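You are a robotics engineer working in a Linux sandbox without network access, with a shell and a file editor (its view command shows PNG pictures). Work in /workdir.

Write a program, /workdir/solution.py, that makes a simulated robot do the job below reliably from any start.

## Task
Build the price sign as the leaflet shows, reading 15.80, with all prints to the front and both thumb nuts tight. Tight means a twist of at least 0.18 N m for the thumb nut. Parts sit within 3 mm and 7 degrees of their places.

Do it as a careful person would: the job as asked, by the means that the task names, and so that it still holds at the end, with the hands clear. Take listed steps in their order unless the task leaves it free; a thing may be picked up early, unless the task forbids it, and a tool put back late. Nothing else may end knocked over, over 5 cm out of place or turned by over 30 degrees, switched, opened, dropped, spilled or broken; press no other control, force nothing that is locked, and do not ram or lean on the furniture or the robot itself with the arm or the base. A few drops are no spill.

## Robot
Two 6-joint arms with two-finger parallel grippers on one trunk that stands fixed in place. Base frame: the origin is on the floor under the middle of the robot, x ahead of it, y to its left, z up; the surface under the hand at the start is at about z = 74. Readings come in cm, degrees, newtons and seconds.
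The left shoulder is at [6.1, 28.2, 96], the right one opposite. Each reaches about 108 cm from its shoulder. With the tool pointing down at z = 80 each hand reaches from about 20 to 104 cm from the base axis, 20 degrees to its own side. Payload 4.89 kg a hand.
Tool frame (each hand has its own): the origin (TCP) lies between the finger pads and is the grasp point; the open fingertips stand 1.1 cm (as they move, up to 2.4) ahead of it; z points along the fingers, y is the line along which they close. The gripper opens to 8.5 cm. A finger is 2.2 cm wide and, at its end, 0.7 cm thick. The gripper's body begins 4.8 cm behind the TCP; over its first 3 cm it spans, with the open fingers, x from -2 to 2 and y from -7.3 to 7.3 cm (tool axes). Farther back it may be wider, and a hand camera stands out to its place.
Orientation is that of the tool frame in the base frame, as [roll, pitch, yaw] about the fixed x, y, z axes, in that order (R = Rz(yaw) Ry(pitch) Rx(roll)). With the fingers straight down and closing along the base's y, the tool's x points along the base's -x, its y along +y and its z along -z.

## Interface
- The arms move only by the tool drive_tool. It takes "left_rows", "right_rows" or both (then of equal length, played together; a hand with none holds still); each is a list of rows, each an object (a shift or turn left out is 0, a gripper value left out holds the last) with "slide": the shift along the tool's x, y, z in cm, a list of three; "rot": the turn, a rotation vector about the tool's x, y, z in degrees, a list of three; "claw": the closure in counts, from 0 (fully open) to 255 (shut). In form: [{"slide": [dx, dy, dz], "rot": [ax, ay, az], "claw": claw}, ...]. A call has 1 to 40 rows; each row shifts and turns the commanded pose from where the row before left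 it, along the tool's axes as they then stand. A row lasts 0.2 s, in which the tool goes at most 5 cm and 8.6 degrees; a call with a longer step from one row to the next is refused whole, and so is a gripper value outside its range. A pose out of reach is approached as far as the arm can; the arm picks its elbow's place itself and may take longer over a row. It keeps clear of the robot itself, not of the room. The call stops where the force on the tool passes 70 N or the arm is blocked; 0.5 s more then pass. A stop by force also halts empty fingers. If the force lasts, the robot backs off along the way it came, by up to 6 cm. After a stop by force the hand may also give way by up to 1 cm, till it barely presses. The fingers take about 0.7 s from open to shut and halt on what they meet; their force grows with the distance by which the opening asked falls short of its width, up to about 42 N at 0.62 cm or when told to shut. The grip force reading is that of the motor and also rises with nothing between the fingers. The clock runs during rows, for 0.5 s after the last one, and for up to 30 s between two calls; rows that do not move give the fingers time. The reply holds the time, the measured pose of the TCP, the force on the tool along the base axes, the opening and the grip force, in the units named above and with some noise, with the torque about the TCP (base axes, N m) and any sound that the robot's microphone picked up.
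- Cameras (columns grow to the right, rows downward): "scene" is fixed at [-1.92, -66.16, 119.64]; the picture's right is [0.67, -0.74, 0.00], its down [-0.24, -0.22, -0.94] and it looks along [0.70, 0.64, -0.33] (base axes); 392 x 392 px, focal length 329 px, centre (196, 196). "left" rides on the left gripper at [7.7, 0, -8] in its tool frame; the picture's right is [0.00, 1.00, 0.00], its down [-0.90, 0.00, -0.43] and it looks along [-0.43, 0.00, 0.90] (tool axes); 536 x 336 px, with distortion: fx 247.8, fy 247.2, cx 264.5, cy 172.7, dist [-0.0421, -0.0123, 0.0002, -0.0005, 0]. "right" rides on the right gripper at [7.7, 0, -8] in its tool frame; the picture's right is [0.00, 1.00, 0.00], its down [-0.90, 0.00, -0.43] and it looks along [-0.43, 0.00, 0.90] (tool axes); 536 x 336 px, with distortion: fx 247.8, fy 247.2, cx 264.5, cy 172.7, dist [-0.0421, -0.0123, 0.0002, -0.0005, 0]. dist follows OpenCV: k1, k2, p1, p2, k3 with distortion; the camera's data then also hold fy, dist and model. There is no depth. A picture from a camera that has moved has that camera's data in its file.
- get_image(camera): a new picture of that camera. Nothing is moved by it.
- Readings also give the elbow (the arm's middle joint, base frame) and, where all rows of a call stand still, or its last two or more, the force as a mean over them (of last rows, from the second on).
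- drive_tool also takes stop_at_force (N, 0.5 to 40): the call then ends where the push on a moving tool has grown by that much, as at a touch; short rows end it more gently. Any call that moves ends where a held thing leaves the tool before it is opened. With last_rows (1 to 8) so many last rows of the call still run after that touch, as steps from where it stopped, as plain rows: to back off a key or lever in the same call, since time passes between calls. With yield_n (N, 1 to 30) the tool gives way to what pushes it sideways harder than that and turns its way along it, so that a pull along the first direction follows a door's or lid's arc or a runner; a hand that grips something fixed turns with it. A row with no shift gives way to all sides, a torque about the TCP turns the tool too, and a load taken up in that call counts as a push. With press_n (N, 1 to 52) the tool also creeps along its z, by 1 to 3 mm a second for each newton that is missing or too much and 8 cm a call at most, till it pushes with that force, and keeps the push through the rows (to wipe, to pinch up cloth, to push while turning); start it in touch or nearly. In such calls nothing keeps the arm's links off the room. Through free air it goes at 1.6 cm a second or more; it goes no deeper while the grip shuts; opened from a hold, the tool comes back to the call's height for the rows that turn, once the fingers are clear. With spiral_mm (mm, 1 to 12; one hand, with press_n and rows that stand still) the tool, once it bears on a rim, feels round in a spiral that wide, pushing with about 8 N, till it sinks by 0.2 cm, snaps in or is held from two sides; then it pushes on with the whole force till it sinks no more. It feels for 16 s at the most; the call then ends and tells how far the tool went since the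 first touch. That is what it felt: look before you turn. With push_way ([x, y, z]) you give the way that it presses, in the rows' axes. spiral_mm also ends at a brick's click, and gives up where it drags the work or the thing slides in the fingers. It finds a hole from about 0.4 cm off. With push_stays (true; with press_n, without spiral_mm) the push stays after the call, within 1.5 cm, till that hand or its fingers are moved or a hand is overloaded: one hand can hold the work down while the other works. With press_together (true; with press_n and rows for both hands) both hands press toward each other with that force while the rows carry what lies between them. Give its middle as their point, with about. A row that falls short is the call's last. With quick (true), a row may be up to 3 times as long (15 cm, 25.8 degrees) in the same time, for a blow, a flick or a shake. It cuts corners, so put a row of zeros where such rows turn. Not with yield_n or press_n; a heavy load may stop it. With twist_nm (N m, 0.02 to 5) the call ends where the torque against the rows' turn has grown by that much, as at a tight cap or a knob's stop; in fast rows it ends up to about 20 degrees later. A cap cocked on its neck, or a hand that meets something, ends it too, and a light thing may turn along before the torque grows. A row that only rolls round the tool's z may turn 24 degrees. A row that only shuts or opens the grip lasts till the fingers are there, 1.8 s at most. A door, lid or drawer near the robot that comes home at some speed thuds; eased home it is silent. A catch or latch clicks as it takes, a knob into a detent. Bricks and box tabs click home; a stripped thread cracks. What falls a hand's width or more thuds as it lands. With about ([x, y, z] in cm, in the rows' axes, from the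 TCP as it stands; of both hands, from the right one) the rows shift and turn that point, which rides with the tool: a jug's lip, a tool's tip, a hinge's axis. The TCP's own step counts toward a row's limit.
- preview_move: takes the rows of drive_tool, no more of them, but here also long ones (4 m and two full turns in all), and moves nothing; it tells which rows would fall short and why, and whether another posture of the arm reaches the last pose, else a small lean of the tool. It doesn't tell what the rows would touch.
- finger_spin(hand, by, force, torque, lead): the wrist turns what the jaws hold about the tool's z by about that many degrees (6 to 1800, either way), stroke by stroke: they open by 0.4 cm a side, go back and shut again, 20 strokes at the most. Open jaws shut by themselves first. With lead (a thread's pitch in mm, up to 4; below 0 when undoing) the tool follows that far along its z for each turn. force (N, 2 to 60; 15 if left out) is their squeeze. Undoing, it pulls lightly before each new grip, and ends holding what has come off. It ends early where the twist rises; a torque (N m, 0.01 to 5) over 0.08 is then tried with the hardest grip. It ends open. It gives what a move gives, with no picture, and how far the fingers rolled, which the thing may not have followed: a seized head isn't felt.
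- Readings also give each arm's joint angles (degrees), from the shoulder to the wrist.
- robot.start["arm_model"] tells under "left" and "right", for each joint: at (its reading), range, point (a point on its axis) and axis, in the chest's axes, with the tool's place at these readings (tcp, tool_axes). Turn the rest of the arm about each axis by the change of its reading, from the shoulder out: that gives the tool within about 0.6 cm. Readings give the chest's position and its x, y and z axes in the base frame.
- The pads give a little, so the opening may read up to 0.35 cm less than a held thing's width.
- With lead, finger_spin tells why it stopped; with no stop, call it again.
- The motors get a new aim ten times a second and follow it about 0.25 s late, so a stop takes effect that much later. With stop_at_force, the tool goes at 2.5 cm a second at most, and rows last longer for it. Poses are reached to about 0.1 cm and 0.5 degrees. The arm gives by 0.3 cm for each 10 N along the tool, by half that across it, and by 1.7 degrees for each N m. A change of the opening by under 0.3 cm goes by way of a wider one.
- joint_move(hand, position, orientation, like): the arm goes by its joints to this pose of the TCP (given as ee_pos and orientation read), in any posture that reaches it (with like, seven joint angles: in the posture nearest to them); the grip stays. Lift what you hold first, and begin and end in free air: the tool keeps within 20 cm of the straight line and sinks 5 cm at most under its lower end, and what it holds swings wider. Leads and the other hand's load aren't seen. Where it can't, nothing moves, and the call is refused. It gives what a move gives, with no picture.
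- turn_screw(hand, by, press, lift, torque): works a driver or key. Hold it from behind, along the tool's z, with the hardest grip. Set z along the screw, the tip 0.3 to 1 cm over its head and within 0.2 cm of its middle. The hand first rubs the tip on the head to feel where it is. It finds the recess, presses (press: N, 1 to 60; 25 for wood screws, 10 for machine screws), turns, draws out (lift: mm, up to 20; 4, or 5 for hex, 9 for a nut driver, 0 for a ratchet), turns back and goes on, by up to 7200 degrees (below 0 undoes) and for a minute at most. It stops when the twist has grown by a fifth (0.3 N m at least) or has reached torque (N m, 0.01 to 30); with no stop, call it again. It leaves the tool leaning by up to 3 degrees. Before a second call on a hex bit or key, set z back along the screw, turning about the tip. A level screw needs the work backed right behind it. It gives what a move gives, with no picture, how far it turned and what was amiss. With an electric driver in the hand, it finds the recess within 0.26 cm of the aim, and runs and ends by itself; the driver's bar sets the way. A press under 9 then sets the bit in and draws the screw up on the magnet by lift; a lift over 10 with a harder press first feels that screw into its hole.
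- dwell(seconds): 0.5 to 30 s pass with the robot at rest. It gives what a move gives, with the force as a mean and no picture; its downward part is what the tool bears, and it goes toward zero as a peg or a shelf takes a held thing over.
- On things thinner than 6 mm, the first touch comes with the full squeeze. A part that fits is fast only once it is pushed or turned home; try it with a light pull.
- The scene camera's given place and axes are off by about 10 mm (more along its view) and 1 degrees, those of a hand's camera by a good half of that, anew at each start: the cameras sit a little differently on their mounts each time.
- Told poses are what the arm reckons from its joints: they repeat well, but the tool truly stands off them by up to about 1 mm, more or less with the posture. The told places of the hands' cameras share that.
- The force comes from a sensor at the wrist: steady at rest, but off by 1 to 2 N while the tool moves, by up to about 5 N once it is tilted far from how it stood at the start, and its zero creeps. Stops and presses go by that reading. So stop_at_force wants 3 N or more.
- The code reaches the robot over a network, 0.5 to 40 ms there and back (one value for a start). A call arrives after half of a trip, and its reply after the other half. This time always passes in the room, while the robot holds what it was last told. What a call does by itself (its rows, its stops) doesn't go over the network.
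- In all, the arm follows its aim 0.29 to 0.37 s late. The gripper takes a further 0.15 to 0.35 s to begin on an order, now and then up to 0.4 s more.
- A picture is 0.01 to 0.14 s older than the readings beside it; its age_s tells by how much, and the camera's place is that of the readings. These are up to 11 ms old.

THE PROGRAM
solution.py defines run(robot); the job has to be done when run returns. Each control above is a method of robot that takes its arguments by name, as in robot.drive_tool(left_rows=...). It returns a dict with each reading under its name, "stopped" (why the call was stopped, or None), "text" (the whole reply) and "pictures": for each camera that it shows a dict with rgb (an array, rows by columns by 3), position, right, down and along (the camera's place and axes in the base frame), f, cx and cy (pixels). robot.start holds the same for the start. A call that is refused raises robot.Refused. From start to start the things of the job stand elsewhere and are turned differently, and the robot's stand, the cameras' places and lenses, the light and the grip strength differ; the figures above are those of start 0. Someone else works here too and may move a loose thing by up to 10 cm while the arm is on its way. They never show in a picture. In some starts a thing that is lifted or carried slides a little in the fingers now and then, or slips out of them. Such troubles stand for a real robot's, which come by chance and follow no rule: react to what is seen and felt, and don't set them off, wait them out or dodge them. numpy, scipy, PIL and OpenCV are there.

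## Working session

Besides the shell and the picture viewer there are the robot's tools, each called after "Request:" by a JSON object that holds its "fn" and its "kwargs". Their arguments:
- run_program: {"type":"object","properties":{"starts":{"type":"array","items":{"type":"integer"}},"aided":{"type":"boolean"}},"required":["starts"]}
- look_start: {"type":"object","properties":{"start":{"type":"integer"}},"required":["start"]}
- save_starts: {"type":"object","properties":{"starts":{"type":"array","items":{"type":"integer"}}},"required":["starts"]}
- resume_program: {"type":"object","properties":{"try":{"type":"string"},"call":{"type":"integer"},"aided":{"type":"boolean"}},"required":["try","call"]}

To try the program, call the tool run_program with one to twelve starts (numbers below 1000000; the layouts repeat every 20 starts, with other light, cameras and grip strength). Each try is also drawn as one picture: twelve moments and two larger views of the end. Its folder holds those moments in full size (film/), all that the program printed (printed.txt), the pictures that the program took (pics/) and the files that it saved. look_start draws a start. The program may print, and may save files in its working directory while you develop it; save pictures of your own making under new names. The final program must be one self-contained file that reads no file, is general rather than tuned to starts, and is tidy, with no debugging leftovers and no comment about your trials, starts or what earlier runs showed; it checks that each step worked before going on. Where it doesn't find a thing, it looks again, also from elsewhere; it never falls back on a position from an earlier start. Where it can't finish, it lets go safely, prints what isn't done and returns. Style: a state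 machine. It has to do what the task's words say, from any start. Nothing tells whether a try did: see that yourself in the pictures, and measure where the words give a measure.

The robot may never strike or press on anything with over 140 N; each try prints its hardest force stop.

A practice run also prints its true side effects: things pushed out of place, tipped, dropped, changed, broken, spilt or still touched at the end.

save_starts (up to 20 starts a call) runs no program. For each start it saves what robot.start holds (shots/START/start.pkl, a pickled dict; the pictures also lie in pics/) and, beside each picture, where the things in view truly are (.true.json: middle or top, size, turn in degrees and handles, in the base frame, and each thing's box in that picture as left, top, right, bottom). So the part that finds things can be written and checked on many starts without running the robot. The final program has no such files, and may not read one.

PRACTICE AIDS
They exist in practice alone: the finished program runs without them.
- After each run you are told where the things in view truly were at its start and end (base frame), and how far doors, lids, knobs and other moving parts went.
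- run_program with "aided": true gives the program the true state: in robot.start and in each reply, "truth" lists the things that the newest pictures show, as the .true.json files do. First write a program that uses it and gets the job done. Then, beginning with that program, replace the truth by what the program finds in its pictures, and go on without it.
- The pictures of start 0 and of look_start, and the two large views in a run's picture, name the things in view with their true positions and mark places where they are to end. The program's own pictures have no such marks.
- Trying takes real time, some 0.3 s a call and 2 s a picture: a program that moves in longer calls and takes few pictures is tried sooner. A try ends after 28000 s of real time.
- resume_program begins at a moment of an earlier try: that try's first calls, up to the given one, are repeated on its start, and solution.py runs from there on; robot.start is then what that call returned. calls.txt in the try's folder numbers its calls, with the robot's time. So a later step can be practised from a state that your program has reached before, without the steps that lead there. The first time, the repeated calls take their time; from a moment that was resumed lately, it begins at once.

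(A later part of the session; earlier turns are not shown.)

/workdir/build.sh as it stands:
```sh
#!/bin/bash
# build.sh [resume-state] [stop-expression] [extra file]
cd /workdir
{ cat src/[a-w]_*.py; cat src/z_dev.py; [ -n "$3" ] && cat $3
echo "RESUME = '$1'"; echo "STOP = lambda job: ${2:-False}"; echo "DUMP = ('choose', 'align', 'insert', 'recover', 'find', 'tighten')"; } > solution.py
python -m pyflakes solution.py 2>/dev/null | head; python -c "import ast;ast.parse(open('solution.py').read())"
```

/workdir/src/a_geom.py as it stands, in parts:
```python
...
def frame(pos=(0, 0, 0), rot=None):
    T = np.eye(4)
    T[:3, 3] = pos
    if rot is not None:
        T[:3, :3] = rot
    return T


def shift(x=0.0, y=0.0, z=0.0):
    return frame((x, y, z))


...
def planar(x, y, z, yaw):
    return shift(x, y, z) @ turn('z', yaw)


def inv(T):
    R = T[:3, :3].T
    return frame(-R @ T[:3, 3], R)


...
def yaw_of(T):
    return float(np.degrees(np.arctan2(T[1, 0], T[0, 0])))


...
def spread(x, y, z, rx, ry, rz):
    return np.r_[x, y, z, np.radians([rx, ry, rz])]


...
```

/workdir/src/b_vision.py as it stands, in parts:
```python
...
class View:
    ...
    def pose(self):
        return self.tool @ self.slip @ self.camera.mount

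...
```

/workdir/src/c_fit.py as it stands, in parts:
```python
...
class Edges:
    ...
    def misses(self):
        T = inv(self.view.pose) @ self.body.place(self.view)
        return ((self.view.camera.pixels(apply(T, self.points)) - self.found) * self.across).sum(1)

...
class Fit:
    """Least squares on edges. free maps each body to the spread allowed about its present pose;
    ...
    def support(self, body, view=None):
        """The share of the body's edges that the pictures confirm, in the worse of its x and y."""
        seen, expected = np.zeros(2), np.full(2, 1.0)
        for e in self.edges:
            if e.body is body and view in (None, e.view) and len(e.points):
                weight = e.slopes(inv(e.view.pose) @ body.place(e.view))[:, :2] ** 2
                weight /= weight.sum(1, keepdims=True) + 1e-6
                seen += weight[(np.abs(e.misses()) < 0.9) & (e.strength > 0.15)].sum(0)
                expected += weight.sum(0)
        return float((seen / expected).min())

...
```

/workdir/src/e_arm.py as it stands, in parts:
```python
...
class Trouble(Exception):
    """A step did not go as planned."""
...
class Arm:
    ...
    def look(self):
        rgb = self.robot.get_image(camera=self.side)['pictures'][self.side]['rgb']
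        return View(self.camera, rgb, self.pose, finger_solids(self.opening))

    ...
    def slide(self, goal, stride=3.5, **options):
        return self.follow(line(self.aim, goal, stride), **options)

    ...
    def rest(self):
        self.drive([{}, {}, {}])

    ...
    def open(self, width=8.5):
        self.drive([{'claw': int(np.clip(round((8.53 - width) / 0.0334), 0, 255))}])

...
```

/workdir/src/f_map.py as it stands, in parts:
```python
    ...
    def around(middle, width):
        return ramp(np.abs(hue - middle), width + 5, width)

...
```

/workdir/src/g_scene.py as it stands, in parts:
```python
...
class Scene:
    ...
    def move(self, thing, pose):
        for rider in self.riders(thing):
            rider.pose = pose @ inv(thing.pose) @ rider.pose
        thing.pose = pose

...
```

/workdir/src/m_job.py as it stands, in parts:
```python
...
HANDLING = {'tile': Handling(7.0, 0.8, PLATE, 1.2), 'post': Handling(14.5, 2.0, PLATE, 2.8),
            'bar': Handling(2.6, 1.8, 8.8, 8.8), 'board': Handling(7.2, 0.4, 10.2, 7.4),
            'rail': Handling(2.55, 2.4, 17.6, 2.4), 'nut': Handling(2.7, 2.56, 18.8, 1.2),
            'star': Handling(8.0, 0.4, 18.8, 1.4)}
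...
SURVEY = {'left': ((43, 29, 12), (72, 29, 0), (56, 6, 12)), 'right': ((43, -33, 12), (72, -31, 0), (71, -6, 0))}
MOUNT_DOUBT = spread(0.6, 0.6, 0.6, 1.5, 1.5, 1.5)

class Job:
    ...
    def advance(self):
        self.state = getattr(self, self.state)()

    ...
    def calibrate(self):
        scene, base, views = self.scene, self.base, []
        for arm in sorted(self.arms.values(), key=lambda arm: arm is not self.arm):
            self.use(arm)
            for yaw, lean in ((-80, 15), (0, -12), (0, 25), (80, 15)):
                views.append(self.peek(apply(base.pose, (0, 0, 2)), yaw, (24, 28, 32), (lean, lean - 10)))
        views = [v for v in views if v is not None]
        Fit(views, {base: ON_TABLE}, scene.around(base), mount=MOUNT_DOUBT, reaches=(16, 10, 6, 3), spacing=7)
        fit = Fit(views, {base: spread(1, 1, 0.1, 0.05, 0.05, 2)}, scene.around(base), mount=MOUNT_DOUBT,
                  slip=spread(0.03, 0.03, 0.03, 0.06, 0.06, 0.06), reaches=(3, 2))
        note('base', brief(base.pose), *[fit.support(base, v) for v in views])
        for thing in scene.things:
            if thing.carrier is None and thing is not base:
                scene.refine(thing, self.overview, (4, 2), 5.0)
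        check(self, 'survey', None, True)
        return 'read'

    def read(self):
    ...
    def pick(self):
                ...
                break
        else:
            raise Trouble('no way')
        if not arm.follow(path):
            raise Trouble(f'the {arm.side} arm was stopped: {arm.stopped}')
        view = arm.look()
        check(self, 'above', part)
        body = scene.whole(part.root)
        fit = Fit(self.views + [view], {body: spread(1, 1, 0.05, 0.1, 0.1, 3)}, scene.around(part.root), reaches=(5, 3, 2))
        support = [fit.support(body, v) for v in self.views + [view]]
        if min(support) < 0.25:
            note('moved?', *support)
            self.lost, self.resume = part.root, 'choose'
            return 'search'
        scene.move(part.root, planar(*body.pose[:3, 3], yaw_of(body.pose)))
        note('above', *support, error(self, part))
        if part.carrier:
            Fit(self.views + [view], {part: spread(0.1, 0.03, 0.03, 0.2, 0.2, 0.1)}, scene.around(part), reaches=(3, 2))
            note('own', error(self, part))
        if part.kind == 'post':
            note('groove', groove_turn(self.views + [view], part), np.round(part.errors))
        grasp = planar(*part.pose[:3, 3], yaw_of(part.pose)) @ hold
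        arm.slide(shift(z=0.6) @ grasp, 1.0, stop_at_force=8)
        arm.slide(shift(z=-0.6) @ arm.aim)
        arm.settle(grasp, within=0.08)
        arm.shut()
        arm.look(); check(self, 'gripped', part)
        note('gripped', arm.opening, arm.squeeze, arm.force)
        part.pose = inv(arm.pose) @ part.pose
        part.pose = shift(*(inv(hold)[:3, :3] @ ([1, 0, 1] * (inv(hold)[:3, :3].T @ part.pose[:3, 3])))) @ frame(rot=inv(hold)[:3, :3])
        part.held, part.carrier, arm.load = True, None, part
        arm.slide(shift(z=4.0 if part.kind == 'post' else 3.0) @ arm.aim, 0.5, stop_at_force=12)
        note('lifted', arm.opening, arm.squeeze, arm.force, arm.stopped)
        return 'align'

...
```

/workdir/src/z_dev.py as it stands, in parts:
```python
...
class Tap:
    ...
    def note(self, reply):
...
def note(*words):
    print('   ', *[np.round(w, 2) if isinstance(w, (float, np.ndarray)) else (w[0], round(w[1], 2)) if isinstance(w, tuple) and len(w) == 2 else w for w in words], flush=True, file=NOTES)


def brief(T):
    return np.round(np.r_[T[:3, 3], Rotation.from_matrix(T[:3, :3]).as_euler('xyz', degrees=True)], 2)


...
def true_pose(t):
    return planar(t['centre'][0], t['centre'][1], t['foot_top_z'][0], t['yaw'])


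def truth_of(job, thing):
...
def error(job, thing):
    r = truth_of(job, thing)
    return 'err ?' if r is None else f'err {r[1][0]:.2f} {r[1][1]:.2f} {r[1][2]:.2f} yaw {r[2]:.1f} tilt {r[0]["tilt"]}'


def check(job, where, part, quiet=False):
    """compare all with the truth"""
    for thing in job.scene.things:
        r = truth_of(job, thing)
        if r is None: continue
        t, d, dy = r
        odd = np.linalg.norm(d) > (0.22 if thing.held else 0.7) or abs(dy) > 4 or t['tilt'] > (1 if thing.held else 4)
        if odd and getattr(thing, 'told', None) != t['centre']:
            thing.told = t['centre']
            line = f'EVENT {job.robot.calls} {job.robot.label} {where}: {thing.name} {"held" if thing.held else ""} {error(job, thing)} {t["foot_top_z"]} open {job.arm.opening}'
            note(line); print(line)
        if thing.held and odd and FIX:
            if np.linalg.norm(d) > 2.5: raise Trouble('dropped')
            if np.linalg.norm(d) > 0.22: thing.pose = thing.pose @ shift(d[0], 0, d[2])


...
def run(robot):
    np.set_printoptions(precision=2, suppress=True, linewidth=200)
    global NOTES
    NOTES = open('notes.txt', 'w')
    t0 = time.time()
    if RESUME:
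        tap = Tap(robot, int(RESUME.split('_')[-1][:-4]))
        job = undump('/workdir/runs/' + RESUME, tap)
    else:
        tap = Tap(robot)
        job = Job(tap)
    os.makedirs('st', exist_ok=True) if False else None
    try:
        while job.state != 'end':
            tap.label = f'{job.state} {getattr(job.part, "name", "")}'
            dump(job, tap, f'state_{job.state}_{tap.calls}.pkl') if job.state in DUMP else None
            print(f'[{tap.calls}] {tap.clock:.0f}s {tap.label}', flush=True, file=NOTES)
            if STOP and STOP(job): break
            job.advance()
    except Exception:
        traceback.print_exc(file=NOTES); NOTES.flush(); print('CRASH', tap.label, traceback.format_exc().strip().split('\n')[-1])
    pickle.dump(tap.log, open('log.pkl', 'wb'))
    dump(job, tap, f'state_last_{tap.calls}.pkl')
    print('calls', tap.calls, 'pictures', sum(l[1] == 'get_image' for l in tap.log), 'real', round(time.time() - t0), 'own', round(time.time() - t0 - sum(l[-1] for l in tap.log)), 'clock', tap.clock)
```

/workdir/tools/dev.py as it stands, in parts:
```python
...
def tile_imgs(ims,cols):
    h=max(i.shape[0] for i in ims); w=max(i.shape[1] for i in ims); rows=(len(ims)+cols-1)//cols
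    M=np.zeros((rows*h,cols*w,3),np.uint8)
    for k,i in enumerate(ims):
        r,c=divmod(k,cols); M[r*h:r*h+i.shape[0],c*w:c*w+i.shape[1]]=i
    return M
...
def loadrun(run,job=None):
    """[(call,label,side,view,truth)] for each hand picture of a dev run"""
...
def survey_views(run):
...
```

View /workdir/v/a.png

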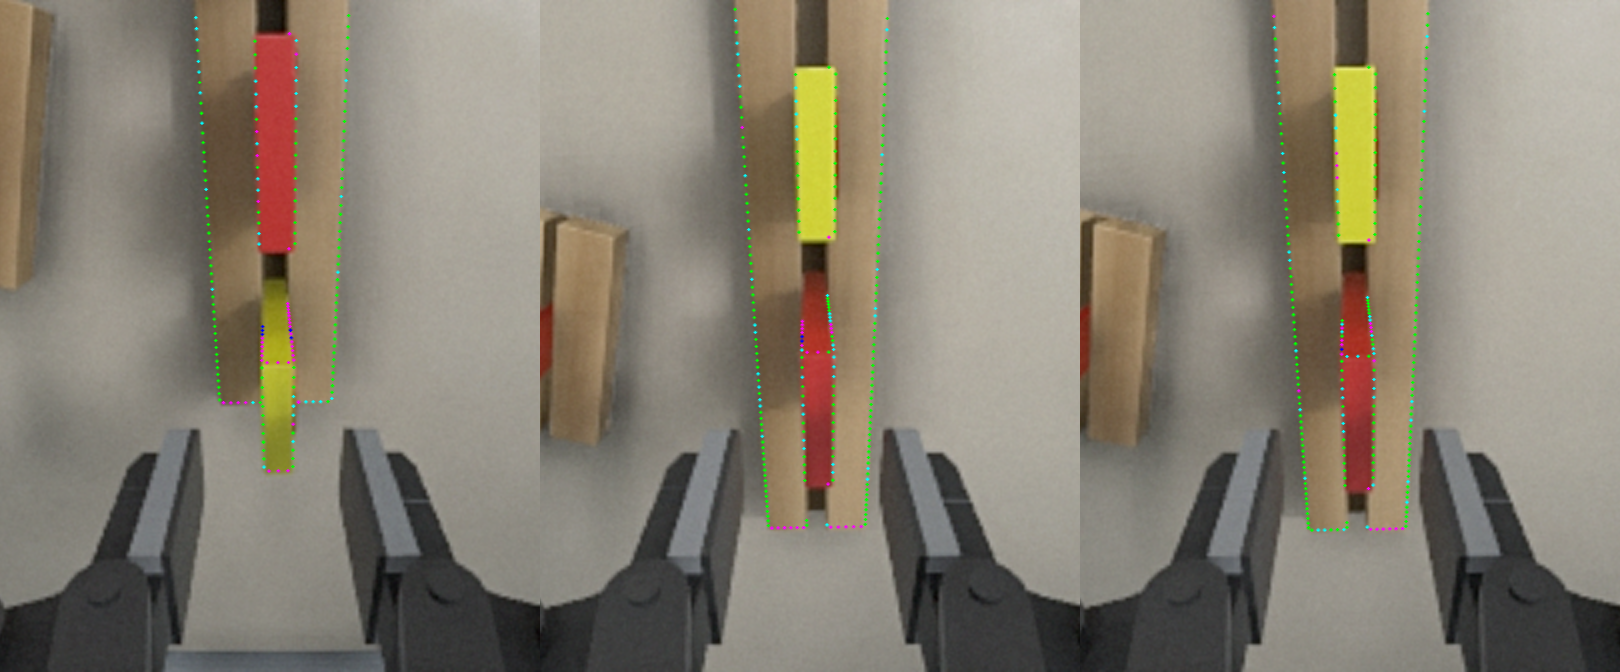

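```bash
cd /workdir; python - <<'E'
p='src/c_fit.py'; s=open(p).read()
s=s.replace("(np.abs(e.misses()) < 0.9) & (e.strength > 0.15)].sum(0)","(np.abs(e.misses()) < 1.3) & (e.strength > 0.15)].sum(0)")
open(p,'w').write(s)
p='src/m_job.py'; s=open(p).read()
s=s.replace("""scene.around(part.root), reaches=(5, 3, 2))
        support = [""","""scene.around(part.root), reaches=(5, 3, 2.5),
                  slip=POSE_DOUBT)
        support = [""")
s=s.replace("""        scene.move(part.root, planar(*body.pose[:3, 3], yaw_of(body.pose)))""","""        told = view.tool @ inv(view.slip) @ inv(view.tool) @ body.pose
        scene.move(part.root, planar(*told[:3, 3], yaw_of(told)))
        view.slip = np.eye(4)""")
s=s.replace("""            Fit(self.views + [view], {part: spread(0.1, 0.03, 0.03, 0.2, 0.2, 0.1)}, scene.around(part), reaches=(3, 2))
            note('own', error(self, part))
""","""            pass
""")
s=s.replace("slip=spread(0.03, 0.03, 0.03, 0.06, 0.06, 0.06)","slip=POSE_DOUBT")
s=s.replace("MOUNT_DOUBT = ","POSE_DOUBT = spread(0.03, 0.03, 0.03, 0.06, 0.06, 0.06)\nMOUNT_DOUBT = ")
s=s.replace("""        part.pose = inv(arm.pose) @ part.pose
        part.pose = shift(*(inv(hold)[:3, :3] @ ([1, 0, 1] * (inv(hold)[:3, :3].T @ part.pose[:3, 3])))) @ frame(rot=inv(hold)[:3, :3])
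""","""        self.origin = part.carrier
        part.pose = frame((inv(arm.pose) @ part.pose)[:3, 3] * (1, 0, 1), hold[:3, :3].T)
""")
s+='''
    def dropped(self):
        arm, part = self.arm, self.part
        at = arm.pose @ part.pose
        arm.load = None
        arm.rest(); arm.open(HANDLING[part.kind].width + 2.4)
        arm.slide(shift(z=8) @ arm.aim); arm.look()
        t = truth_of(self, part)
        line = f'DROP {part.name} from {brief(at)} to {t and t[0]["centre"]} yaw {t and t[0]["yaw"]} tilt {t and t[0]["tilt"]} {t and t[0]["foot_top_z"]}'
        note(line); print(line)
        t = t[0]
        part.held = False
        if t['tilt'] > 6 or t['foot_top_z'][0] > 75:
            return 'end'
        part.pose, part.carrier = true_pose(t), self.origin if t['foot_top_z'][0] > 74.5 else None
        return 'choose'
'''
open(p,'w').write(s)
p='src/z_dev.py'; s=open(p).read()
s=s.replace("            job.advance()\n","""            try:
                job.advance()
            except Trouble as e:
                if job.part is not None and job.part.held and job.arm.opening < HANDLING[job.part.kind].width - 0.25: job.state = 'dropped'
                else: raise
""")
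s=s.replace("if np.linalg.norm(d) > 2.5: raise Trouble('dropped')","if job.arm.opening < HANDLING[thing.kind].width - 0.25: raise Trouble('dropped')")
open(p,'w').write(s)
E
./build.sh "" "job.state=='tighten' and job.step==12"
```

```text
(no output)
```

Request:
{"fn": "run_program", "kwargs": {"starts": [37,21,25,26,8,9,10,11,12,13], "aided": true}}

```text
start 37: the program ran to its end; ended at 709 s after 347 calls; force stops 0; side effects: ps nut1 is still touched; picture: runs/020_start37/film.png
truly, at the start (base frame, cm): sign base middle [47.5, 4.5, 76.2], turned 177.0 degrees; number one tile middle [51.1, 25.1, 78.3], turned -62.0 degrees; number five tile middle [69.0, 16.8, 78.3], turned -90.0 degrees; decimal point tile middle [54.2, 19.3, 78.3], turned -62.0 degrees; number eight tile middle [68.9, 36.6, 78.3], turned -90.0 degrees; number zero tile middle [48.1, 31.0, 78.3], turned -62.0 degrees; unit tile middle [69.0, 30.0, 78.3], turned -90.0 degrees; grooved post middle [58.6, -33.8, 84.0], turned -80.0 degrees; grooved post middle [59.8, -40.7, 84.0], turned 100.0 degrees; middle bar middle [43.7, -17.6, 74.7], turned 96.0 degrees; name board middle [82.8, -30.4, 78.4], turned -94.0 degrees; top rail middle [77.3, -1.8, 75.3], turned 62.0 degrees; offer star middle [79.1, 30.0, 79.2], turned -105.0 degrees; thumb nut middle [61.7, -20.8, 74.8], turned -107.0 degrees; thumb nut middle [65.0, -27.1, 74.8], turned -46.0 degrees; number six tile middle [45.0, 36.8, 78.3], turned -62.0 degrees
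truly, at the end (base frame, cm): sign base middle [47.5, 4.5, 76.2], turned 177.0 degrees; number one tile middle [57.3, 4.0, 79.1], turned 177.0 degrees; number five tile middle [53.2, 4.3, 79.1], turned 176.0 degrees; decimal point tile middle [50.1, 4.4, 79.1], turned 177.0 degrees; number eight tile middle [46.8, 4.5, 79.1], turned 177.0 degrees; number zero tile middle [42.7, 4.7, 79.1], turned 177.0 degrees; unit tile middle [38.3, 4.9, 79.1], turned 177.0 degrees; grooved post middle [60.8, 3.9, 84.8], turned 175.0 degrees; grooved post middle [34.3, 5.1, 84.8], turned -3.0 degrees; middle bar middle [47.5, 4.5, 83.5], turned -3.0 degrees; name board middle [47.5, 4.5, 87.8], turned 178.0 degrees; top rail middle [47.6, 4.5, 92.9], turned -3.0 degrees; offer star middle [79.1, 30.0, 79.2], turned -105.0 degrees; thumb nut middle [60.8, 3.9, 93.6], turned -154.0 degrees; thumb nut middle [34.3, 5.2, 94.2], turned -51.0 degrees; near tile holder middle [49.6, 28.1, 75.0], turned -62.0 degrees
calls 347 pictures 123 real 520 own 25 clock 708.8

start 21: the program ran to its end; ended at 741 s after 377 calls; force stops 0; side effects: ps nut1 is still touched; picture: runs/020_start21/film.png
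truly, at the start (base frame, cm): sign base middle [64.1, -3.5, 76.2], turned -92.0 degrees; number one tile middle [45.8, 21.0, 78.3], turned -106.0 degrees; number five tile middle [64.2, 25.4, 78.3], turned -106.0 degrees; decimal point tile middle [44.0, 14.6, 78.3], turned -106.0 degrees; number eight tile middle [69.5, 44.5, 78.3], turned -106.0 degrees; number zero tile middle [47.6, 27.3, 78.3], turned -106.0 degrees; unit tile middle [67.8, 38.1, 78.3], turned -106.0 degrees; grooved post middle [54.9, -35.1, 84.0], turned -79.0 degrees; grooved post middle [56.3, -42.0, 84.0], turned 101.0 degrees; middle bar middle [49.5, -3.8, 74.7], turned 104.0 degrees; name board middle [69.7, -34.5, 78.4], turned -99.0 degrees; top rail middle [77.2, 6.2, 75.3], turned 111.0 degrees; offer star middle [80.4, 32.4, 79.2], turned -60.0 degrees; thumb nut middle [50.8, -21.9, 74.8], turned -37.0 degrees; thumb nut middle [60.8, -26.9, 74.8], turned -116.0 degrees; number three tile middle [66.0, 31.8, 78.3], turned -106.0 degrees
truly, at the end (base frame, cm): sign base middle [64.1, -3.5, 76.2], turned -92.0 degrees; number one tile middle [64.5, 6.4, 79.1], turned -92.0 degrees; number five tile middle [64.3, 2.3, 79.1], turned -93.0 degrees; decimal point tile middle [64.2, -1.0, 79.1], turned -92.0 degrees; number eight tile middle [64.1, -4.2, 79.1], turned -92.0 degrees; number zero tile middle [63.9, -8.3, 79.1], turned -92.0 degrees; unit tile middle [63.8, -12.7, 79.1], turned -92.0 degrees; grooved post middle [64.7, 9.8, 84.8], turned -94.0 degrees; grooved post middle [63.6, -16.8, 84.8], turned 88.0 degrees; middle bar middle [64.1, -3.5, 83.5], turned 88.0 degrees; name board middle [64.1, -3.6, 87.8], turned -92.0 degrees; top rail middle [64.2, -3.4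, 92.9], turned 88.0 degrees; offer star middle [80.4, 32.4, 79.2], turned -60.0 degrees; thumb nut middle [64.7, 9.8, 93.6], turned 13.0 degrees; thumb nut middle [63.6, -16.8, 94.2], turned -27.0 degrees; name board holder middle [69.7, -34.5, 75.0], turned -99.0 degrees
EVENT 187 align unit carried: unit held err -0.03 0.06 -0.47 yaw -0.1 tilt 0 [78.3, 85.4] open 0.81
calls 377 pictures 129 real 576 own 27 clock 741.2

start 25: the program ran to its end; ended at 714 s after 363 calls; force stops 0; side effects: ps nut1 is still touched; picture: runs/020_start25/film.png
truly, at the start (base frame, cm): sign base middle [67.5, -1.2, 76.2], turned -83.0 degrees; number one tile middle [51.9, 30.0, 78.3], turned -59.0 degrees; number five tile middle [66.8, 21.9, 78.3], turned -98.0 degrees; decimal point tile middle [55.3, 24.3, 78.3], turned -59.0 degrees; number eight tile middle [69.4, 41.5, 78.3], turned -98.0 degrees; number zero tile middle [48.6, 35.7, 78.3], turned -59.0 degrees; unit tile middle [68.5, 35.0, 78.3], turned -98.0 degrees; grooved post middle [67.2, -37.9, 84.0], turned -114.0 degrees; grooved post middle [64.3, -44.3, 84.0], turned 66.0 degrees; middle bar middle [44.8, 0.2, 74.7], turned -165.0 degrees; name board middle [82.2, -34.0, 78.4], turned -97.0 degrees; top rail middle [79.0, -1.1, 75.3], turned 82.0 degrees; offer star middle [80.4, 27.4, 79.2], turned -124.0 degrees; thumb nut middle [54.7, -16.7, 74.8], turned -156.0 degrees; thumb nut middle [61.2, -24.7, 74.8], turned -103.0 degrees; number six tile middle [45.2, 41.3, 78.3], turned -59.0 degrees
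truly, at the end (base frame, cm): sign base middle [67.5, -1.2, 76.2], turned -83.0 degrees; number one tile middle [66.3, 8.6, 79.1], turned -83.0 degrees; number five tile middle [66.8, 4.5, 79.1], turned -83.0 degrees; decimal point tile middle [67.2, 1.3, 79.1], turned -83.0 degrees; number eight tile middle [67.6, -1.7, 79.1], turned -83.0 degrees; number zero tile middle [68.0, -5.9, 79.1], turned -83.0 degrees; unit tile middle [68.6, -10.4, 79.1], turned -83.0 degrees; grooved post middle [65.9, 12.0, 84.8], turned -85.0 degrees; grooved post middle [69.1, -14.4, 84.8], turned 97.0 degrees; middle bar middle [67.5, -1.2, 83.5], turned -83.0 degrees; name board middle [67.5, -1.2, 87.8], turned -83.0 degrees; top rail middle [67.6, -1.1, 92.9], turned 97.0 degrees; thumb nut middle [65.9, 12.0, 93.6], turned -102.0 degrees; thumb nut middle [69.1, -14.4, 94.2], turned -16.0 degrees; name board holder middle [82.2, -34.0, 75.0], turned -97.0 degrees; leaflet middle [97.4, -1.5, 87.3], turned -90.0 degrees
EVENT 33 calibrate  survey: star  err 0.13 -0.48 0.00 yaw 8.8 tilt 0 [74.8, 83.6] open 8.5
EVENT 33 calibrate  survey: nut  err -0.77 0.26 0.00 yaw 0.0 tilt 0 [74.0, 75.6] open 8.5
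EVENT 33 calibrate  survey: nut  err -0.61 0.57 0.00 yaw 0.0 tilt 0 [74.0, 75.6] open 8.5
EVENT 354 align nut lifted: nut held err -0.71 -0.01 -0.01 yaw 0.0 tilt 1 [77.0, 78.6] open 2.42
calls 363 pictures 127 real 518 own 26 clock 714.4

start 26: the program ran to its end; ended at 112 s after 67 calls; force stops 0; side effects: none; picture: runs/020_start26/film.png
truly, at the start (base frame, cm): sign base middle [63.0, 4.1, 76.2], turned -82.0 degrees; number one tile middle [44.9, 34.4, 78.3], turned -115.0 degrees; number five tile middle [59.7, 29.5, 78.3], turned -106.0 degrees; decimal point tile middle [42.1, 28.5, 78.3], turned -115.0 degrees; number eight tile middle [65.2, 48.5, 78.3], turned -106.0 degrees; number zero tile middle [47.7, 40.4, 78.3], turned -115.0 degrees; unit tile middle [63.4, 42.2, 78.3], turned -106.0 degrees; grooved post middle [39.2, -19.5, 84.0], turned -84.0 degrees; grooved post middle [39.9, -26.5, 84.0], turned 96.0 degrees; middle bar middle [43.8, 3.9, 74.7], turned 138.0 degrees; name board middle [73.2, -31.0, 78.4], turned -105.0 degrees; top rail middle [76.1, 12.4, 75.3], turned -83.0 degrees; offer star middle [76.7, 36.5, 79.2], turned -57.0 degrees; thumb nut middle [55.8, -22.5, 74.8], turned 48.0 degrees; thumb nut middle [56.5, -16.7, 74.8], turned -71.0 degrees; number six tile middle [50.5, 46.4, 78.3], turned -115.0 degrees
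truly, at the end (base frame, cm): sign base middle [63.0, 4.1, 76.2], turned -82.0 degrees; number one tile middle [61.5, 13.9, 79.1], turned -82.0 degrees; number five tile middle [59.7, 29.5, 78.3], turned -106.0 degrees; decimal point tile middle [42.1, 28.5, 78.3], turned -115.0 degrees; number eight tile middle [65.2, 48.5, 78.3], turned -106.0 degrees; number zero tile middle [47.7, 40.4, 78.3], turned -115.0 degrees; unit tile middle [63.4, 42.2, 78.3], turned -106.0 degrees; grooved post middle [39.2, -19.5, 84.0], turned -84.0 degrees; grooved post middle [39.9, -26.5, 84.0], turned 96.0 degrees; middle bar middle [43.8, 3.9, 74.7], turned 138.0 degrees; name board middle [73.2, -31.0, 78.4], turned -105.0 degrees; top rail middle [76.1, 12.4, 75.3], turned -83.0 degrees; offer star middle [76.7, 36.5, 79.2], turned -57.0 degrees; thumb nut middle [55.8, -22.5, 74.8], turned 48.0 degrees; thumb nut middle [56.5, -16.7, 74.8], turned -71.0 degrees; number three tile middle [61.6, 35.8, 78.3], turned -106.0 degrees
EVENT 33 calibrate  survey: post  err -0.09 -0.90 0.00 yaw 1.5 tilt 0 [74.8, 93.2] open 8.51
EVENT 33 calibrate  survey: post  err 0.06 0.75 0.00 yaw 1.5 tilt 0 [74.8, 93.2] open 8.51
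EVENT 33 calibrate  survey: nut  err -0.74 0.68 0.00 yaw 0.0 tilt 0 [74.0, 75.6] open 8.51
EVENT 33 calibrate  survey: nut  err -0.96 0.28 0.00 yaw 0.0 tilt 0 [74.0, 75.6] open 8.51
EVENT 48 pick 1 above: unit  err -0.06 -1.71 0.00 yaw -0.5 tilt 0 [74.8, 81.8] open 3.17
CRASH choose 1 ValueError: min() iterable argument is empty
calls 67 pictures 28 real 98 own 18 clock 112.2

start 8: the program ran to its end; ended at 76 s after 46 calls; force stops 0; side effects: none; picture: runs/020_start8/film.png
truly, at the start (base frame, cm): sign base middle [65.4, 0.0, 76.2], turned -92.0 degrees; number one tile middle [53.4, 28.2, 78.3], turned -99.0 degrees; number five tile middle [68.4, 23.6, 78.3], turned -89.0 degrees; decimal point tile middle [52.3, 21.7, 78.3], turned -99.0 degrees; number eight tile middle [67.9, 43.4, 78.3], turned -89.0 degrees; number zero tile middle [54.5, 34.7, 78.3], turned -99.0 degrees; unit tile middle [68.1, 36.8, 78.3], turned -89.0 degrees; grooved post middle [58.4, -30.0, 84.0], turned -102.0 degrees; grooved post middle [57.0, -36.8, 84.0], turned 78.0 degrees; middle bar middle [44.8, -1.4, 74.7], turned 27.0 degrees; name board middle [69.7, -33.6, 78.4], turned -77.0 degrees; top rail middle [77.6, -2.3, 75.3], turned 86.0 degrees; offer star middle [82.9, 29.4, 79.2], turned -55.0 degrees; thumb nut middle [53.5, -21.7, 74.8], turned -22.0 degrees; thumb nut middle [60.7, -20.9, 74.8], turned 38.0 degrees; number six tile middle [55.5, 41.2, 78.3], turned -99.0 degrees
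truly, at the end (base frame, cm): sign base middle [65.4, 0.0, 76.2], turned -92.0 degrees; number one tile middle [53.4, 28.2, 78.3], turned -99.0 degrees; number five tile middle [68.4, 23.6, 78.3], turned -89.0 degrees; decimal point tile middle [52.3, 21.7, 78.3], turned -99.0 degrees; number eight tile middle [67.9, 43.4, 78.3], turned -89.0 degrees; number zero tile middle [54.5, 34.7, 78.3], turned -99.0 degrees; unit tile middle [68.1, 36.8, 78.3], turned -89.0 degrees; grooved post middle [58.4, -30.0, 84.0], turned -102.0 degrees; grooved post middle [57.0, -36.8, 84.0], turned 78.0 degrees; middle bar middle [44.8, -1.4, 74.7], turned 27.0 degrees; name board middle [69.7, -33.6, 78.4], turned -77.0 degrees; top rail middle [77.6, -2.3, 75.3], turned 86.0 degrees; offer star middle [82.9, 29.4, 79.2], turned -55.0 degrees; thumb nut middle [53.5, -21.7, 74.8], turned -22.0 degrees; thumb nut middle [60.7, -20.9, 74.8], turned 38.0 degrees; number six tile middle [55.5, 41.2, 78.3], turned -99.0 degrees
CRASH survey  <run_path>.Trouble: not found: board rack
calls 46 pictures 20 real 69 own 20 clock 75.7

start 9: the program ran to its end; ended at 75 s after 46 calls; force stops 0; side effects: none; picture: runs/020_start9/film.png
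truly, at the start (base frame, cm): sign base middle [62.6, -4.3, 76.2], turned -87.0 degrees; number one tile middle [52.5, 28.3, 78.3], turned -117.0 degrees; number five tile middle [66.4, 17.1, 78.3], turned -93.0 degrees; decimal point tile middle [49.5, 22.5, 78.3], turned -117.0 degrees; number eight tile middle [67.3, 36.8, 78.3], turned -93.0 degrees; number zero tile middle [55.5, 34.2, 78.3], turned -117.0 degrees; unit tile middle [67.1, 30.2, 78.3], turned -93.0 degrees; grooved post middle [69.9, -36.6, 84.0], turned -90.0 degrees; grooved post middle [69.9, -43.6, 84.0], turned 90.0 degrees; middle bar middle [42.5, -1.2, 74.7], turned 106.0 degrees; name board middle [80.4, -31.5, 78.4], turned -93.0 degrees; top rail middle [78.8, -1.5, 75.3], turned -77.0 degrees; offer star middle [79.2, 20.6, 79.2], turned -70.0 degrees; thumb nut middle [43.2, -23.8, 74.8], turned -24.0 degrees; thumb nut middle [70.0, -27.0, 74.8], turned -17.0 degrees; number six tile middle [58.5, 40.1, 78.3], turned -117.0 degrees
truly, at the end (base frame, cm): sign base middle [62.6, -4.3, 76.2], turned -87.0 degrees; number one tile middle [52.5, 28.3, 78.3], turned -117.0 degrees; number five tile middle [66.4, 17.1, 78.3], turned -93.0 degrees; decimal point tile middle [49.5, 22.5, 78.3], turned -117.0 degrees; number eight tile middle [67.3, 36.8, 78.3], turned -93.0 degrees; number zero tile middle [55.5, 34.2, 78.3], turned -117.0 degrees; unit tile middle [67.1, 30.2, 78.3], turned -93.0 degrees; grooved post middle [69.9, -36.6, 84.0], turned -90.0 degrees; grooved post middle [69.9, -43.6, 84.0], turned 90.0 degrees; middle bar middle [42.5, -1.2, 74.7], turned 106.0 degrees; name board middle [80.4, -31.5, 78.4], turned -93.0 degrees; top rail middle [78.8, -1.5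, 75.3], turned -77.0 degrees; offer star middle [79.2, 20.6, 79.2], turned -70.0 degrees; thumb nut middle [43.2, -23.8, 74.8], turned -24.0 degrees; thumb nut middle [70.0, -27.0, 74.8], turned -17.0 degrees; number three tile middle [66.7, 23.6, 78.3], turned -93.0 degrees
CRASH survey  <run_path>.Trouble: not found: star rack
calls 46 pictures 20 real 76 own 21 clock 74.8

start 10: the program ran to its end; ended at 110 s after 65 calls; force stops 0; side effects: none; picture: runs/020_start10/film.png
truly, at the start (base frame, cm): sign base middle [64.0, -1.5, 76.2], turned -90.0 degrees; number one tile middle [45.7, 28.7, 78.3], turned -62.0 degrees; number five tile middle [61.7, 21.6, 78.3], turned -92.0 degrees; decimal point tile middle [48.8, 22.9, 78.3], turned -62.0 degrees; number eight tile middle [62.3, 41.4, 78.3], turned -92.0 degrees; number zero tile middle [42.6, 34.5, 78.3], turned -62.0 degrees; unit tile middle [62.2, 34.8, 78.3], turned -92.0 degrees; grooved post middle [51.1, -40.0, 84.0], turned -51.0 degrees; grooved post middle [55.5, -45.5, 84.0], turned 129.0 degrees; middle bar middle [49.1, 2.5, 74.7], turned 77.0 degrees; name board middle [75.3, -32.9, 78.4], turned -109.0 degrees; top rail middle [77.2, 4.0, 75.3], turned -102.0 degrees; offer star middle [81.1, 29.6, 79.2], turned -102.0 degrees; thumb nut middle [51.0, -30.8, 74.8], turned 173.0 degrees; thumb nut middle [55.7, -22.7, 74.8], turned 12.0 degrees; number three tile middle [61.9, 28.2, 78.3], turned -92.0 degrees
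truly, at the end (base frame, cm): sign base middle [64.0, -1.5, 76.2], turned -90.0 degrees; number one tile middle [64.0, 8.4, 79.1], turned -90.0 degrees; number five tile middle [61.7, 21.6, 78.3], turned -92.0 degrees; decimal point tile middle [48.8, 22.9, 78.3], turned -62.0 degrees; number eight tile middle [62.3, 41.4, 78.3], turned -92.0 degrees; number zero tile middle [42.6, 34.5, 78.3], turned -62.0 degrees; unit tile middle [62.2, 34.8, 78.3], turned -92.0 degrees; grooved post middle [51.1, -40.0, 84.0], turned -51.0 degrees; grooved post middle [55.5, -45.5, 84.0], turned 129.0 degrees; middle bar middle [49.1, 2.5, 74.7], turned 77.0 degrees; name board middle [75.3, -32.9, 78.4], turned -109.0 degrees; top rail middle [77.2, 4.0, 75.3], turned -102.0 degrees; offer star middle [81.1, 29.6, 79.2], turned -102.0 degrees; thumb nut middle [51.0, -30.8, 74.8], turned 173.0 degrees; thumb nut middle [55.7, -22.7, 74.8], turned 12.0 degrees; number three tile middle [61.9, 28.2, 78.3], turned -92.0 degrees
EVENT 48 pick 1 above: unit  err -1.22 0.08 0.00 yaw -0.3 tilt 0 [74.8, 81.8] open 3.2
EVENT 56 align 1 carried: tile rack  err -1.22 0.08 0.00 yaw -0.3 tilt 0 [74.0, 76.0] open 0.88
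CRASH choose 1 ValueError: min() iterable argument is empty
calls 65 pictures 28 real 88 own 18 clock 110.3

start 11: the program ran to its end; ended at 500 s after 315 calls; force stops 0; side effects: none; picture: runs/020_start11/film.png
truly, at the start (base frame, cm): sign base middle [71.0, -3.0, 76.2], turned -88.0 degrees; number one tile middle [57.8, 28.3, 78.3], turned -80.0 degrees; number five tile middle [68.4, 23.4, 78.3], turned -84.0 degrees; decimal point tile middle [58.9, 21.8, 78.3], turned -80.0 degrees; number eight tile middle [66.2, 43.1, 78.3], turned -84.0 degrees; number zero tile middle [56.7, 34.8, 78.3], turned -80.0 degrees; unit tile middle [67.0, 36.5, 78.3], turned -84.0 degrees; grooved post middle [60.2, -36.4, 84.0], turned -67.0 degrees; grooved post middle [62.9, -42.8, 84.0], turned 113.0 degrees; middle bar middle [46.1, -1.1, 74.7], turned 36.0 degrees; name board middle [75.1, -36.3, 78.4], turned -78.0 degrees; top rail middle [80.0, 0.3, 75.3], turned -91.0 degrees; offer star middle [86.9, 20.7, 79.2], turned -78.0 degrees; thumb nut middle [60.1, -14.5, 74.8], turned -113.0 degrees; thumb nut middle [61.4, -27.1, 74.8], turned 170.0 degrees; number six tile middle [55.5, 41.3, 78.3], turned -80.0 degrees
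truly, at the end (base frame, cm): sign base middle [71.0, -3.0, 76.2], turned -88.0 degrees; number one tile middle [70.7, 6.9, 79.1], turned -88.0 degrees; number five tile middle [70.8, 2.7, 79.1], turned -89.0 degrees; decimal point tile middle [70.8, -0.4, 79.1], turned -88.0 degrees; number eight tile middle [71.0, -3.6, 79.1], turned -88.0 degrees; number zero tile middle [71.1, -7.8, 79.1], turned -88.0 degrees; unit tile middle [71.2, -12.2, 79.1], turned -88.0 degrees; grooved post middle [70.6, 10.3, 84.8], turned -88.0 degrees; grooved post middle [71.4, -16.4, 84.8], turned 91.0 degrees; middle bar middle [71.0, -3.1, 83.5], turned 92.0 degrees; name board middle [71.0, -2.9, 87.8], turned -88.0 degrees; top rail middle [80.0, 0.3, 75.3], turned -91.0 degrees; offer star middle [86.9, 20.7, 79.2], turned -78.0 degrees; thumb nut middle [60.1, -14.5, 74.8], turned -113.0 degrees; thumb nut middle [61.4, -27.1, 74.8], turned 170.0 degrees; leaflet middle [96.9, -11.8, 87.3], turned -79.0 degrees
EVENT 63 calibrate  survey: star  err 0.15 1.09 0.00 yaw -2.1 tilt 0 [74.8, 83.6] open 8.53
EVENT 63 calibrate  survey: nut  err 0.86 0.15 0.00 yaw 0.0 tilt 0 [74.0, 75.6] open 8.53
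EVENT 63 calibrate  survey: nut  err 0.80 -0.01 0.00 yaw 0.0 tilt 0 [74.0, 75.6] open 8.53
EVENT 87 align 1 carried: star rack  err 0.03 1.05 0.00 yaw -1.8 tilt 0 [74.0, 76.0] open 0.88
EVENT 216 pick post above: post rack  err -0.12 0.34 0.00 yaw 4.7 tilt 0 [74.0, 77.0] open 4.45
EVENT 216 pick post above: post  err -0.07 0.11 0.00 yaw 4.7 tilt 0 [74.8, 93.2] open 4.45
EVENT 216 pick post above: post  err 0.14 -0.66 0.00 yaw 4.7 tilt 0 [74.8, 93.2] open 4.45
EVENT 223 align post lifted: post rack  err -0.06 0.29 0.01 yaw 4.6 tilt 0 [74.0, 77.0] open 2.01
CRASH pick rail <run_path>.Trouble: no way
calls 315 pictures 113 real 329 own 18 clock 499.5

start 12: the program ran to its end; ended at 351 s after 231 calls; force stops 0; side effects: none; picture: runs/020_start12/film.png
truly, at the start (base frame, cm): sign base middle [48.4, 0.6, 76.2], turned -85.0 degrees; number one tile middle [48.1, 31.2, 78.3], turned -76.0 degrees; number five tile middle [62.0, 14.1, 78.3], turned -95.0 degrees; decimal point tile middle [49.7, 24.8, 78.3], turned -76.0 degrees; number eight tile middle [63.8, 33.8, 78.3], turned -95.0 degrees; number zero tile middle [46.5, 37.6, 78.3], turned -76.0 degrees; unit tile middle [63.3, 27.3, 78.3], turned -95.0 degrees; grooved post middle [44.8, -34.5, 84.0], turned -127.0 degrees; grooved post middle [40.6, -40.2, 84.0], turned 53.0 degrees; middle bar middle [79.5, 0.3, 74.7], turned -85.0 degrees; name board middle [61.3, -22.1, 78.4], turned -85.0 degrees; top rail middle [74.3, -4.0, 75.3], turned 90.0 degrees; offer star middle [76.4, 20.2, 79.2], turned -103.0 degrees; thumb nut middle [36.5, -16.0, 74.8], turned -41.0 degrees; thumb nut middle [48.4, -25.3, 74.8], turned 136.0 degrees; number six tile middle [44.9, 44.0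, 78.3], turned -76.0 degrees
truly, at the end (base frame, cm): sign base middle [48.4, 0.6, 76.2], turned -85.0 degrees; number one tile middle [47.6, 10.4, 79.1], turned -85.0 degrees; number five tile middle [47.9, 6.3, 79.1], turned -86.0 degrees; decimal point tile middle [48.2, 3.2, 79.1], turned -86.0 degrees; number eight tile middle [48.4, 0.0, 79.1], turned -86.0 degrees; number zero tile middle [48.8, -4.1, 79.1], turned -85.0 degrees; unit tile middle [49.1, -8.5, 79.1], turned -85.0 degrees; grooved post middle [47.4, 13.9, 84.8], turned -85.0 degrees; grooved post middle [49.5, -12.6, 84.8], turned 94.0 degrees; middle bar middle [79.5, 0.3, 74.7], turned -85.0 degrees; name board middle [61.3, -22.1, 78.4], turned -85.0 degrees; top rail middle [74.3, -4.0, 75.3], turned 90.0 degrees; offer star middle [76.4, 20.2, 79.2], turned -103.0 degrees; thumb nut middle [36.5, -16.0, 74.8], turned -41.0 degrees; thumb nut middle [48.4, -25.3, 74.8], turned 136.0 degrees; leaflet middle [92.4, -1.5, 87.3], turned -90.0 degrees
CRASH pick bar <run_path>.Trouble: no way
calls 231 pictures 85 real 261 own 18 clock 351.0

start 13: the program ran to its end; ended at 220 s after 149 calls; force stops 0; side effects: ps nought is still touched; picture: runs/020_start13/film.png
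truly, at the start (base frame, cm): sign base middle [64.7, -3.9, 76.2], turned -97.0 degrees; number one tile middle [49.2, 30.3, 78.3], turned -81.0 degrees; number five tile middle [64.2, 23.9, 78.3], turned -109.0 degrees; decimal point tile middle [50.2, 23.7, 78.3], turned -81.0 degrees; number eight tile middle [70.6, 42.6, 78.3], turned -109.0 degrees; number zero tile middle [48.1, 36.8, 78.3], turned -81.0 degrees; unit tile middle [68.5, 36.4, 78.3], turned -109.0 degrees; grooved post middle [67.6, -38.7, 84.0], turned -107.0 degrees; grooved post middle [65.5, -45.4, 84.0], turned 73.0 degrees; middle bar middle [43.7, -0.5, 74.7], turned 48.0 degrees; name board middle [78.7, -33.4, 78.4], turned -106.0 degrees; top rail middle [78.3, -1.1, 75.3], turned 72.0 degrees; offer star middle [82.5, 26.1, 79.2], turned -91.0 degrees; thumb nut middle [48.5, -28.6, 74.8], turned -117.0 degrees; thumb nut middle [54.5, -13.7, 74.8], turned -97.0 degrees; number three tile middle [66.4, 30.1, 78.3], turned -109.0 degrees
truly, at the end (base frame, cm): sign base middle [64.7, -3.9, 76.2], turned -97.0 degrees; number one tile middle [65.9, 5.9, 79.1], turned -97.0 degrees; number five tile middle [65.4, 1.8, 79.1], turned -97.0 degrees; decimal point tile middle [65.0, -1.3, 79.1], turned -97.0 degrees; number eight tile middle [64.6, -4.5, 79.1], turned -97.0 degrees; number zero tile middle [64.2, -8.6, 80.0], turned -97.0 degrees; unit tile middle [68.5, 36.3, 78.3], turned -109.0 degrees; grooved post middle [67.6, -38.7, 84.0], turned -107.0 degrees; grooved post middle [65.5, -45.4, 84.0], turned 73.0 degrees; middle bar middle [43.7, -0.5, 74.7], turned 48.0 degrees; name board middle [78.7, -33.4, 78.4], turned -106.0 degrees; top rail middle [78.3, -1.1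, 75.3], turned 72.0 degrees; offer star middle [82.5, 26.1, 79.2], turned -91.0 degrees; thumb nut middle [48.5, -28.6, 74.8], turned -117.0 degrees; thumb nut middle [54.5, -13.7, 74.8], turned -97.0 degrees; name board holder middle [78.7, -33.4, 75.0], turned -106.0 degrees
EVENT 33 calibrate  survey: board  err 0.16 0.74 0.00 yaw 3.0 tilt 0 [74.8, 82.0] open 8.51
EVENT 33 calibrate  survey: nut  err 0.39 -0.69 0.00 yaw 0.0 tilt 0 [74.0, 75.6] open 8.51
CRASH insert 0 <run_path>.Trouble: jam
calls 149 pictures 59 real 157 own 13 clock 219.8
```

```bash
cd /workdir
for s in 25 26 8 9 10 11 13; do echo == $s; grep -E '^    (edge|read tile|base \[)' runs/020_start$s/notes.txt | sed 's/np.float32//g; s/np.float64//g; s/\[\[.*//' | cut -c1-200; done; tail -32 runs/020_start13/notes.txt | head -16 | cut -c1-200
```

```text
== 25
    edge 57.4 [] base 0.35 leafl 0.22 tile  0.90 tile  0.77 star  0.51 board 0.29 post  0.52 rail 0.95 bar 0.91 nut 1.01 nut 0.93
    base [ 67.53  -1.19  74.    -0.13  -0.06 -82.93] 0.88 0.89 0.88 0.82 0.87 0.89 0.91 0.89
    read tile rack 0.93 ['8', 'unit', '3', '5'] 
    read tile rack 0.85 ['6', '0', '1', '.'] 
== 26
    edge 62.2 [] base 0.56 leafl 0.26 tile  0.93 tile  0.85 star  0.71 board 0.18 post  0.52 rail 1.06 bar 0.96 nut 1.14 nut 1.10
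    base [ 62.99   4.1   74.    -0.16  -0.01 -81.68] 0.9 0.93 0.95 0.94 0.95 0.94 0.95 0.93
    read tile rack 0.23 [None, 'unit', None, None] 
    read tile rack 0.88 ['6', '0', '1', '.'] 
== 8
    edge 57.4 ['board rack'] base 0.44 leafl 0.17 tile  1.02 tile  0.84 star  0.44 post  0.48 rail 1.03 bar 1.07 nut 1.14 nut 1.10
    edge 57.4 ['board rack'] base 0.44 leafl 0.17 tile  1.02 tile  0.84 star  0.44 post  0.48 rail 1.03 bar 1.07 nut 1.14 nut 1.10
    edge 57.4 ['board rack'] base 0.44 leafl 0.17 tile  1.02 tile  0.84 star  0.44 post  0.48 rail 1.03 bar 1.07 nut 1.14 nut 1.10
== 9
    edge 57.8 ['star rack'] base 0.77 leafl 0.30 tile  0.91 tile  0.83 board 0.30 post  0.52 rail 1.03 bar 0.80 nut 1.04 nut 1.03
    edge 57.8 ['star rack'] base 0.77 leafl 0.30 tile  0.91 tile  0.83 board 0.30 post  0.52 rail 1.03 bar 0.80 nut 1.04 nut 1.03
    edge 57.8 ['star rack'] base 0.77 leafl 0.30 tile  0.91 tile  0.83 board 0.30 post  0.52 rail 1.03 bar 0.80 nut 1.04 nut 1.03
== 10
    edge 57.8 [] base 0.39 leafl 0.29 tile  0.64 tile  0.33 star  0.60 board 0.17 post  0.50 rail 0.97 bar 0.99 nut 1.15 nut 1.11
    base [ 63.99  -1.5   74.    -0.05  -0.04 -89.77] 0.88 0.88 0.88 0.88 0.85 0.9 0.89 0.9
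    read tile rack 0.93 ['6', '0', '1', '.'] 
    read tile rack 0.0 [None, 'unit', None, None] 
== 11
    edge 57.4 ['board rack'] base 0.69 leafl 0.33 tile  0.95 tile  0.93 star  0.48 post  0.43 rail 1.02 bar 0.91 nut 1.11 nut 1.08
    edge 57.0 ['board rack'] base 0.69 leafl 0.33 tile  0.95 tile  0.93 star  0.48 post  0.43 rail 1.02 bar 0.91 nut 1.11 nut 1.08
    edge 57.4 [] base 0.69 leafl 0.33 tile  0.95 tile  0.93 star  0.48 post  0.43 rail 1.02 bar 0.91 nut 1.11 nut 1.08 board 0.18
    base [ 70.97  -3.02  73.99  -0.14  -0.06 -88.12] 0.9 0.93 0.95 0.93 0.93 0.94 0.95 0.93
    read tile rack 0.92 ['6', '0', '1', '.'] 
    read tile rack 0.89 ['8', 'unit', '3', '5'] 
== 13
    edge 59.4 [] base 0.62 leafl 0.32 tile  0.96 tile  0.93 star  0.54 board 0.20 post  0.57 rail 1.01 bar 1.07 nut 1.13 nut 1.07
    base [ 64.73  -3.85  74.03  -0.07  -0.08 -96.49] 0.91 0.96 0.94 0.92 0.98 0.94 0.96 0.92
    read tile rack 0.89 ['6', '0', '1', '.'] 
    read tile rack 0.93 ['8', 'unit', '3', '5'] 
[106] 160s find 8
    found left 0.67 err 0.02 0.05 0.00 yaw -0.9 tilt 0
[108] 165s pick 8
    above 0.68 0.85 err -0.01 0.04 -0.01 yaw -0.9 tilt 0
    gripped 0.93 22.6 [-0.2  0.5  0.4]
    lifted 0.93 22.7 [ 0.4 -0.8 -0.2] None
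[117] 176s align 8
    base 0.93 err 0.00 0.02 0.00 yaw -0.5 tilt 0
[124] 185s insert 8
    stopped stopped in row 26 (l [ 0.4 -0.2  1.2] [0.   0.01 0.01] [ 0.    0.01 -0.   -0.1   0.3  -0.28]
[126] 190s release 8
[129] 193s choose 8
[129] 193s find 0
    found left 0.59 err -0.02 -0.04 0.00 yaw -0.5 tilt 0
[131] 197s pick 0
    above 0.59 0.92 err 0.00 -0.11 -0.04 yaw -0.4 tilt 0
```

```bash
cd /workdir; python - <<'E'
exec(open('/workdir/tools/dev.py').read())
ims=[]
for run,ks in (('020_start8',(3,4,5)),('020_start9',(0,1,2))):
    V=survey_views(run); ims+=[np.clip(V[k].rgb,0,255).astype(np.uint8)[...,::-1] for k in ks]
for run in ('020_start26','020_start10','020_start13'):
    ims.append([np.clip(v.rgb,0,255).astype(np.uint8)[...,::-1] for v in loadrun(run) if v.label.startswith('read')][1])
cv2.imwrite('v/a.png',tile_imgs(ims,3))
E
```

```text
(no output)
```

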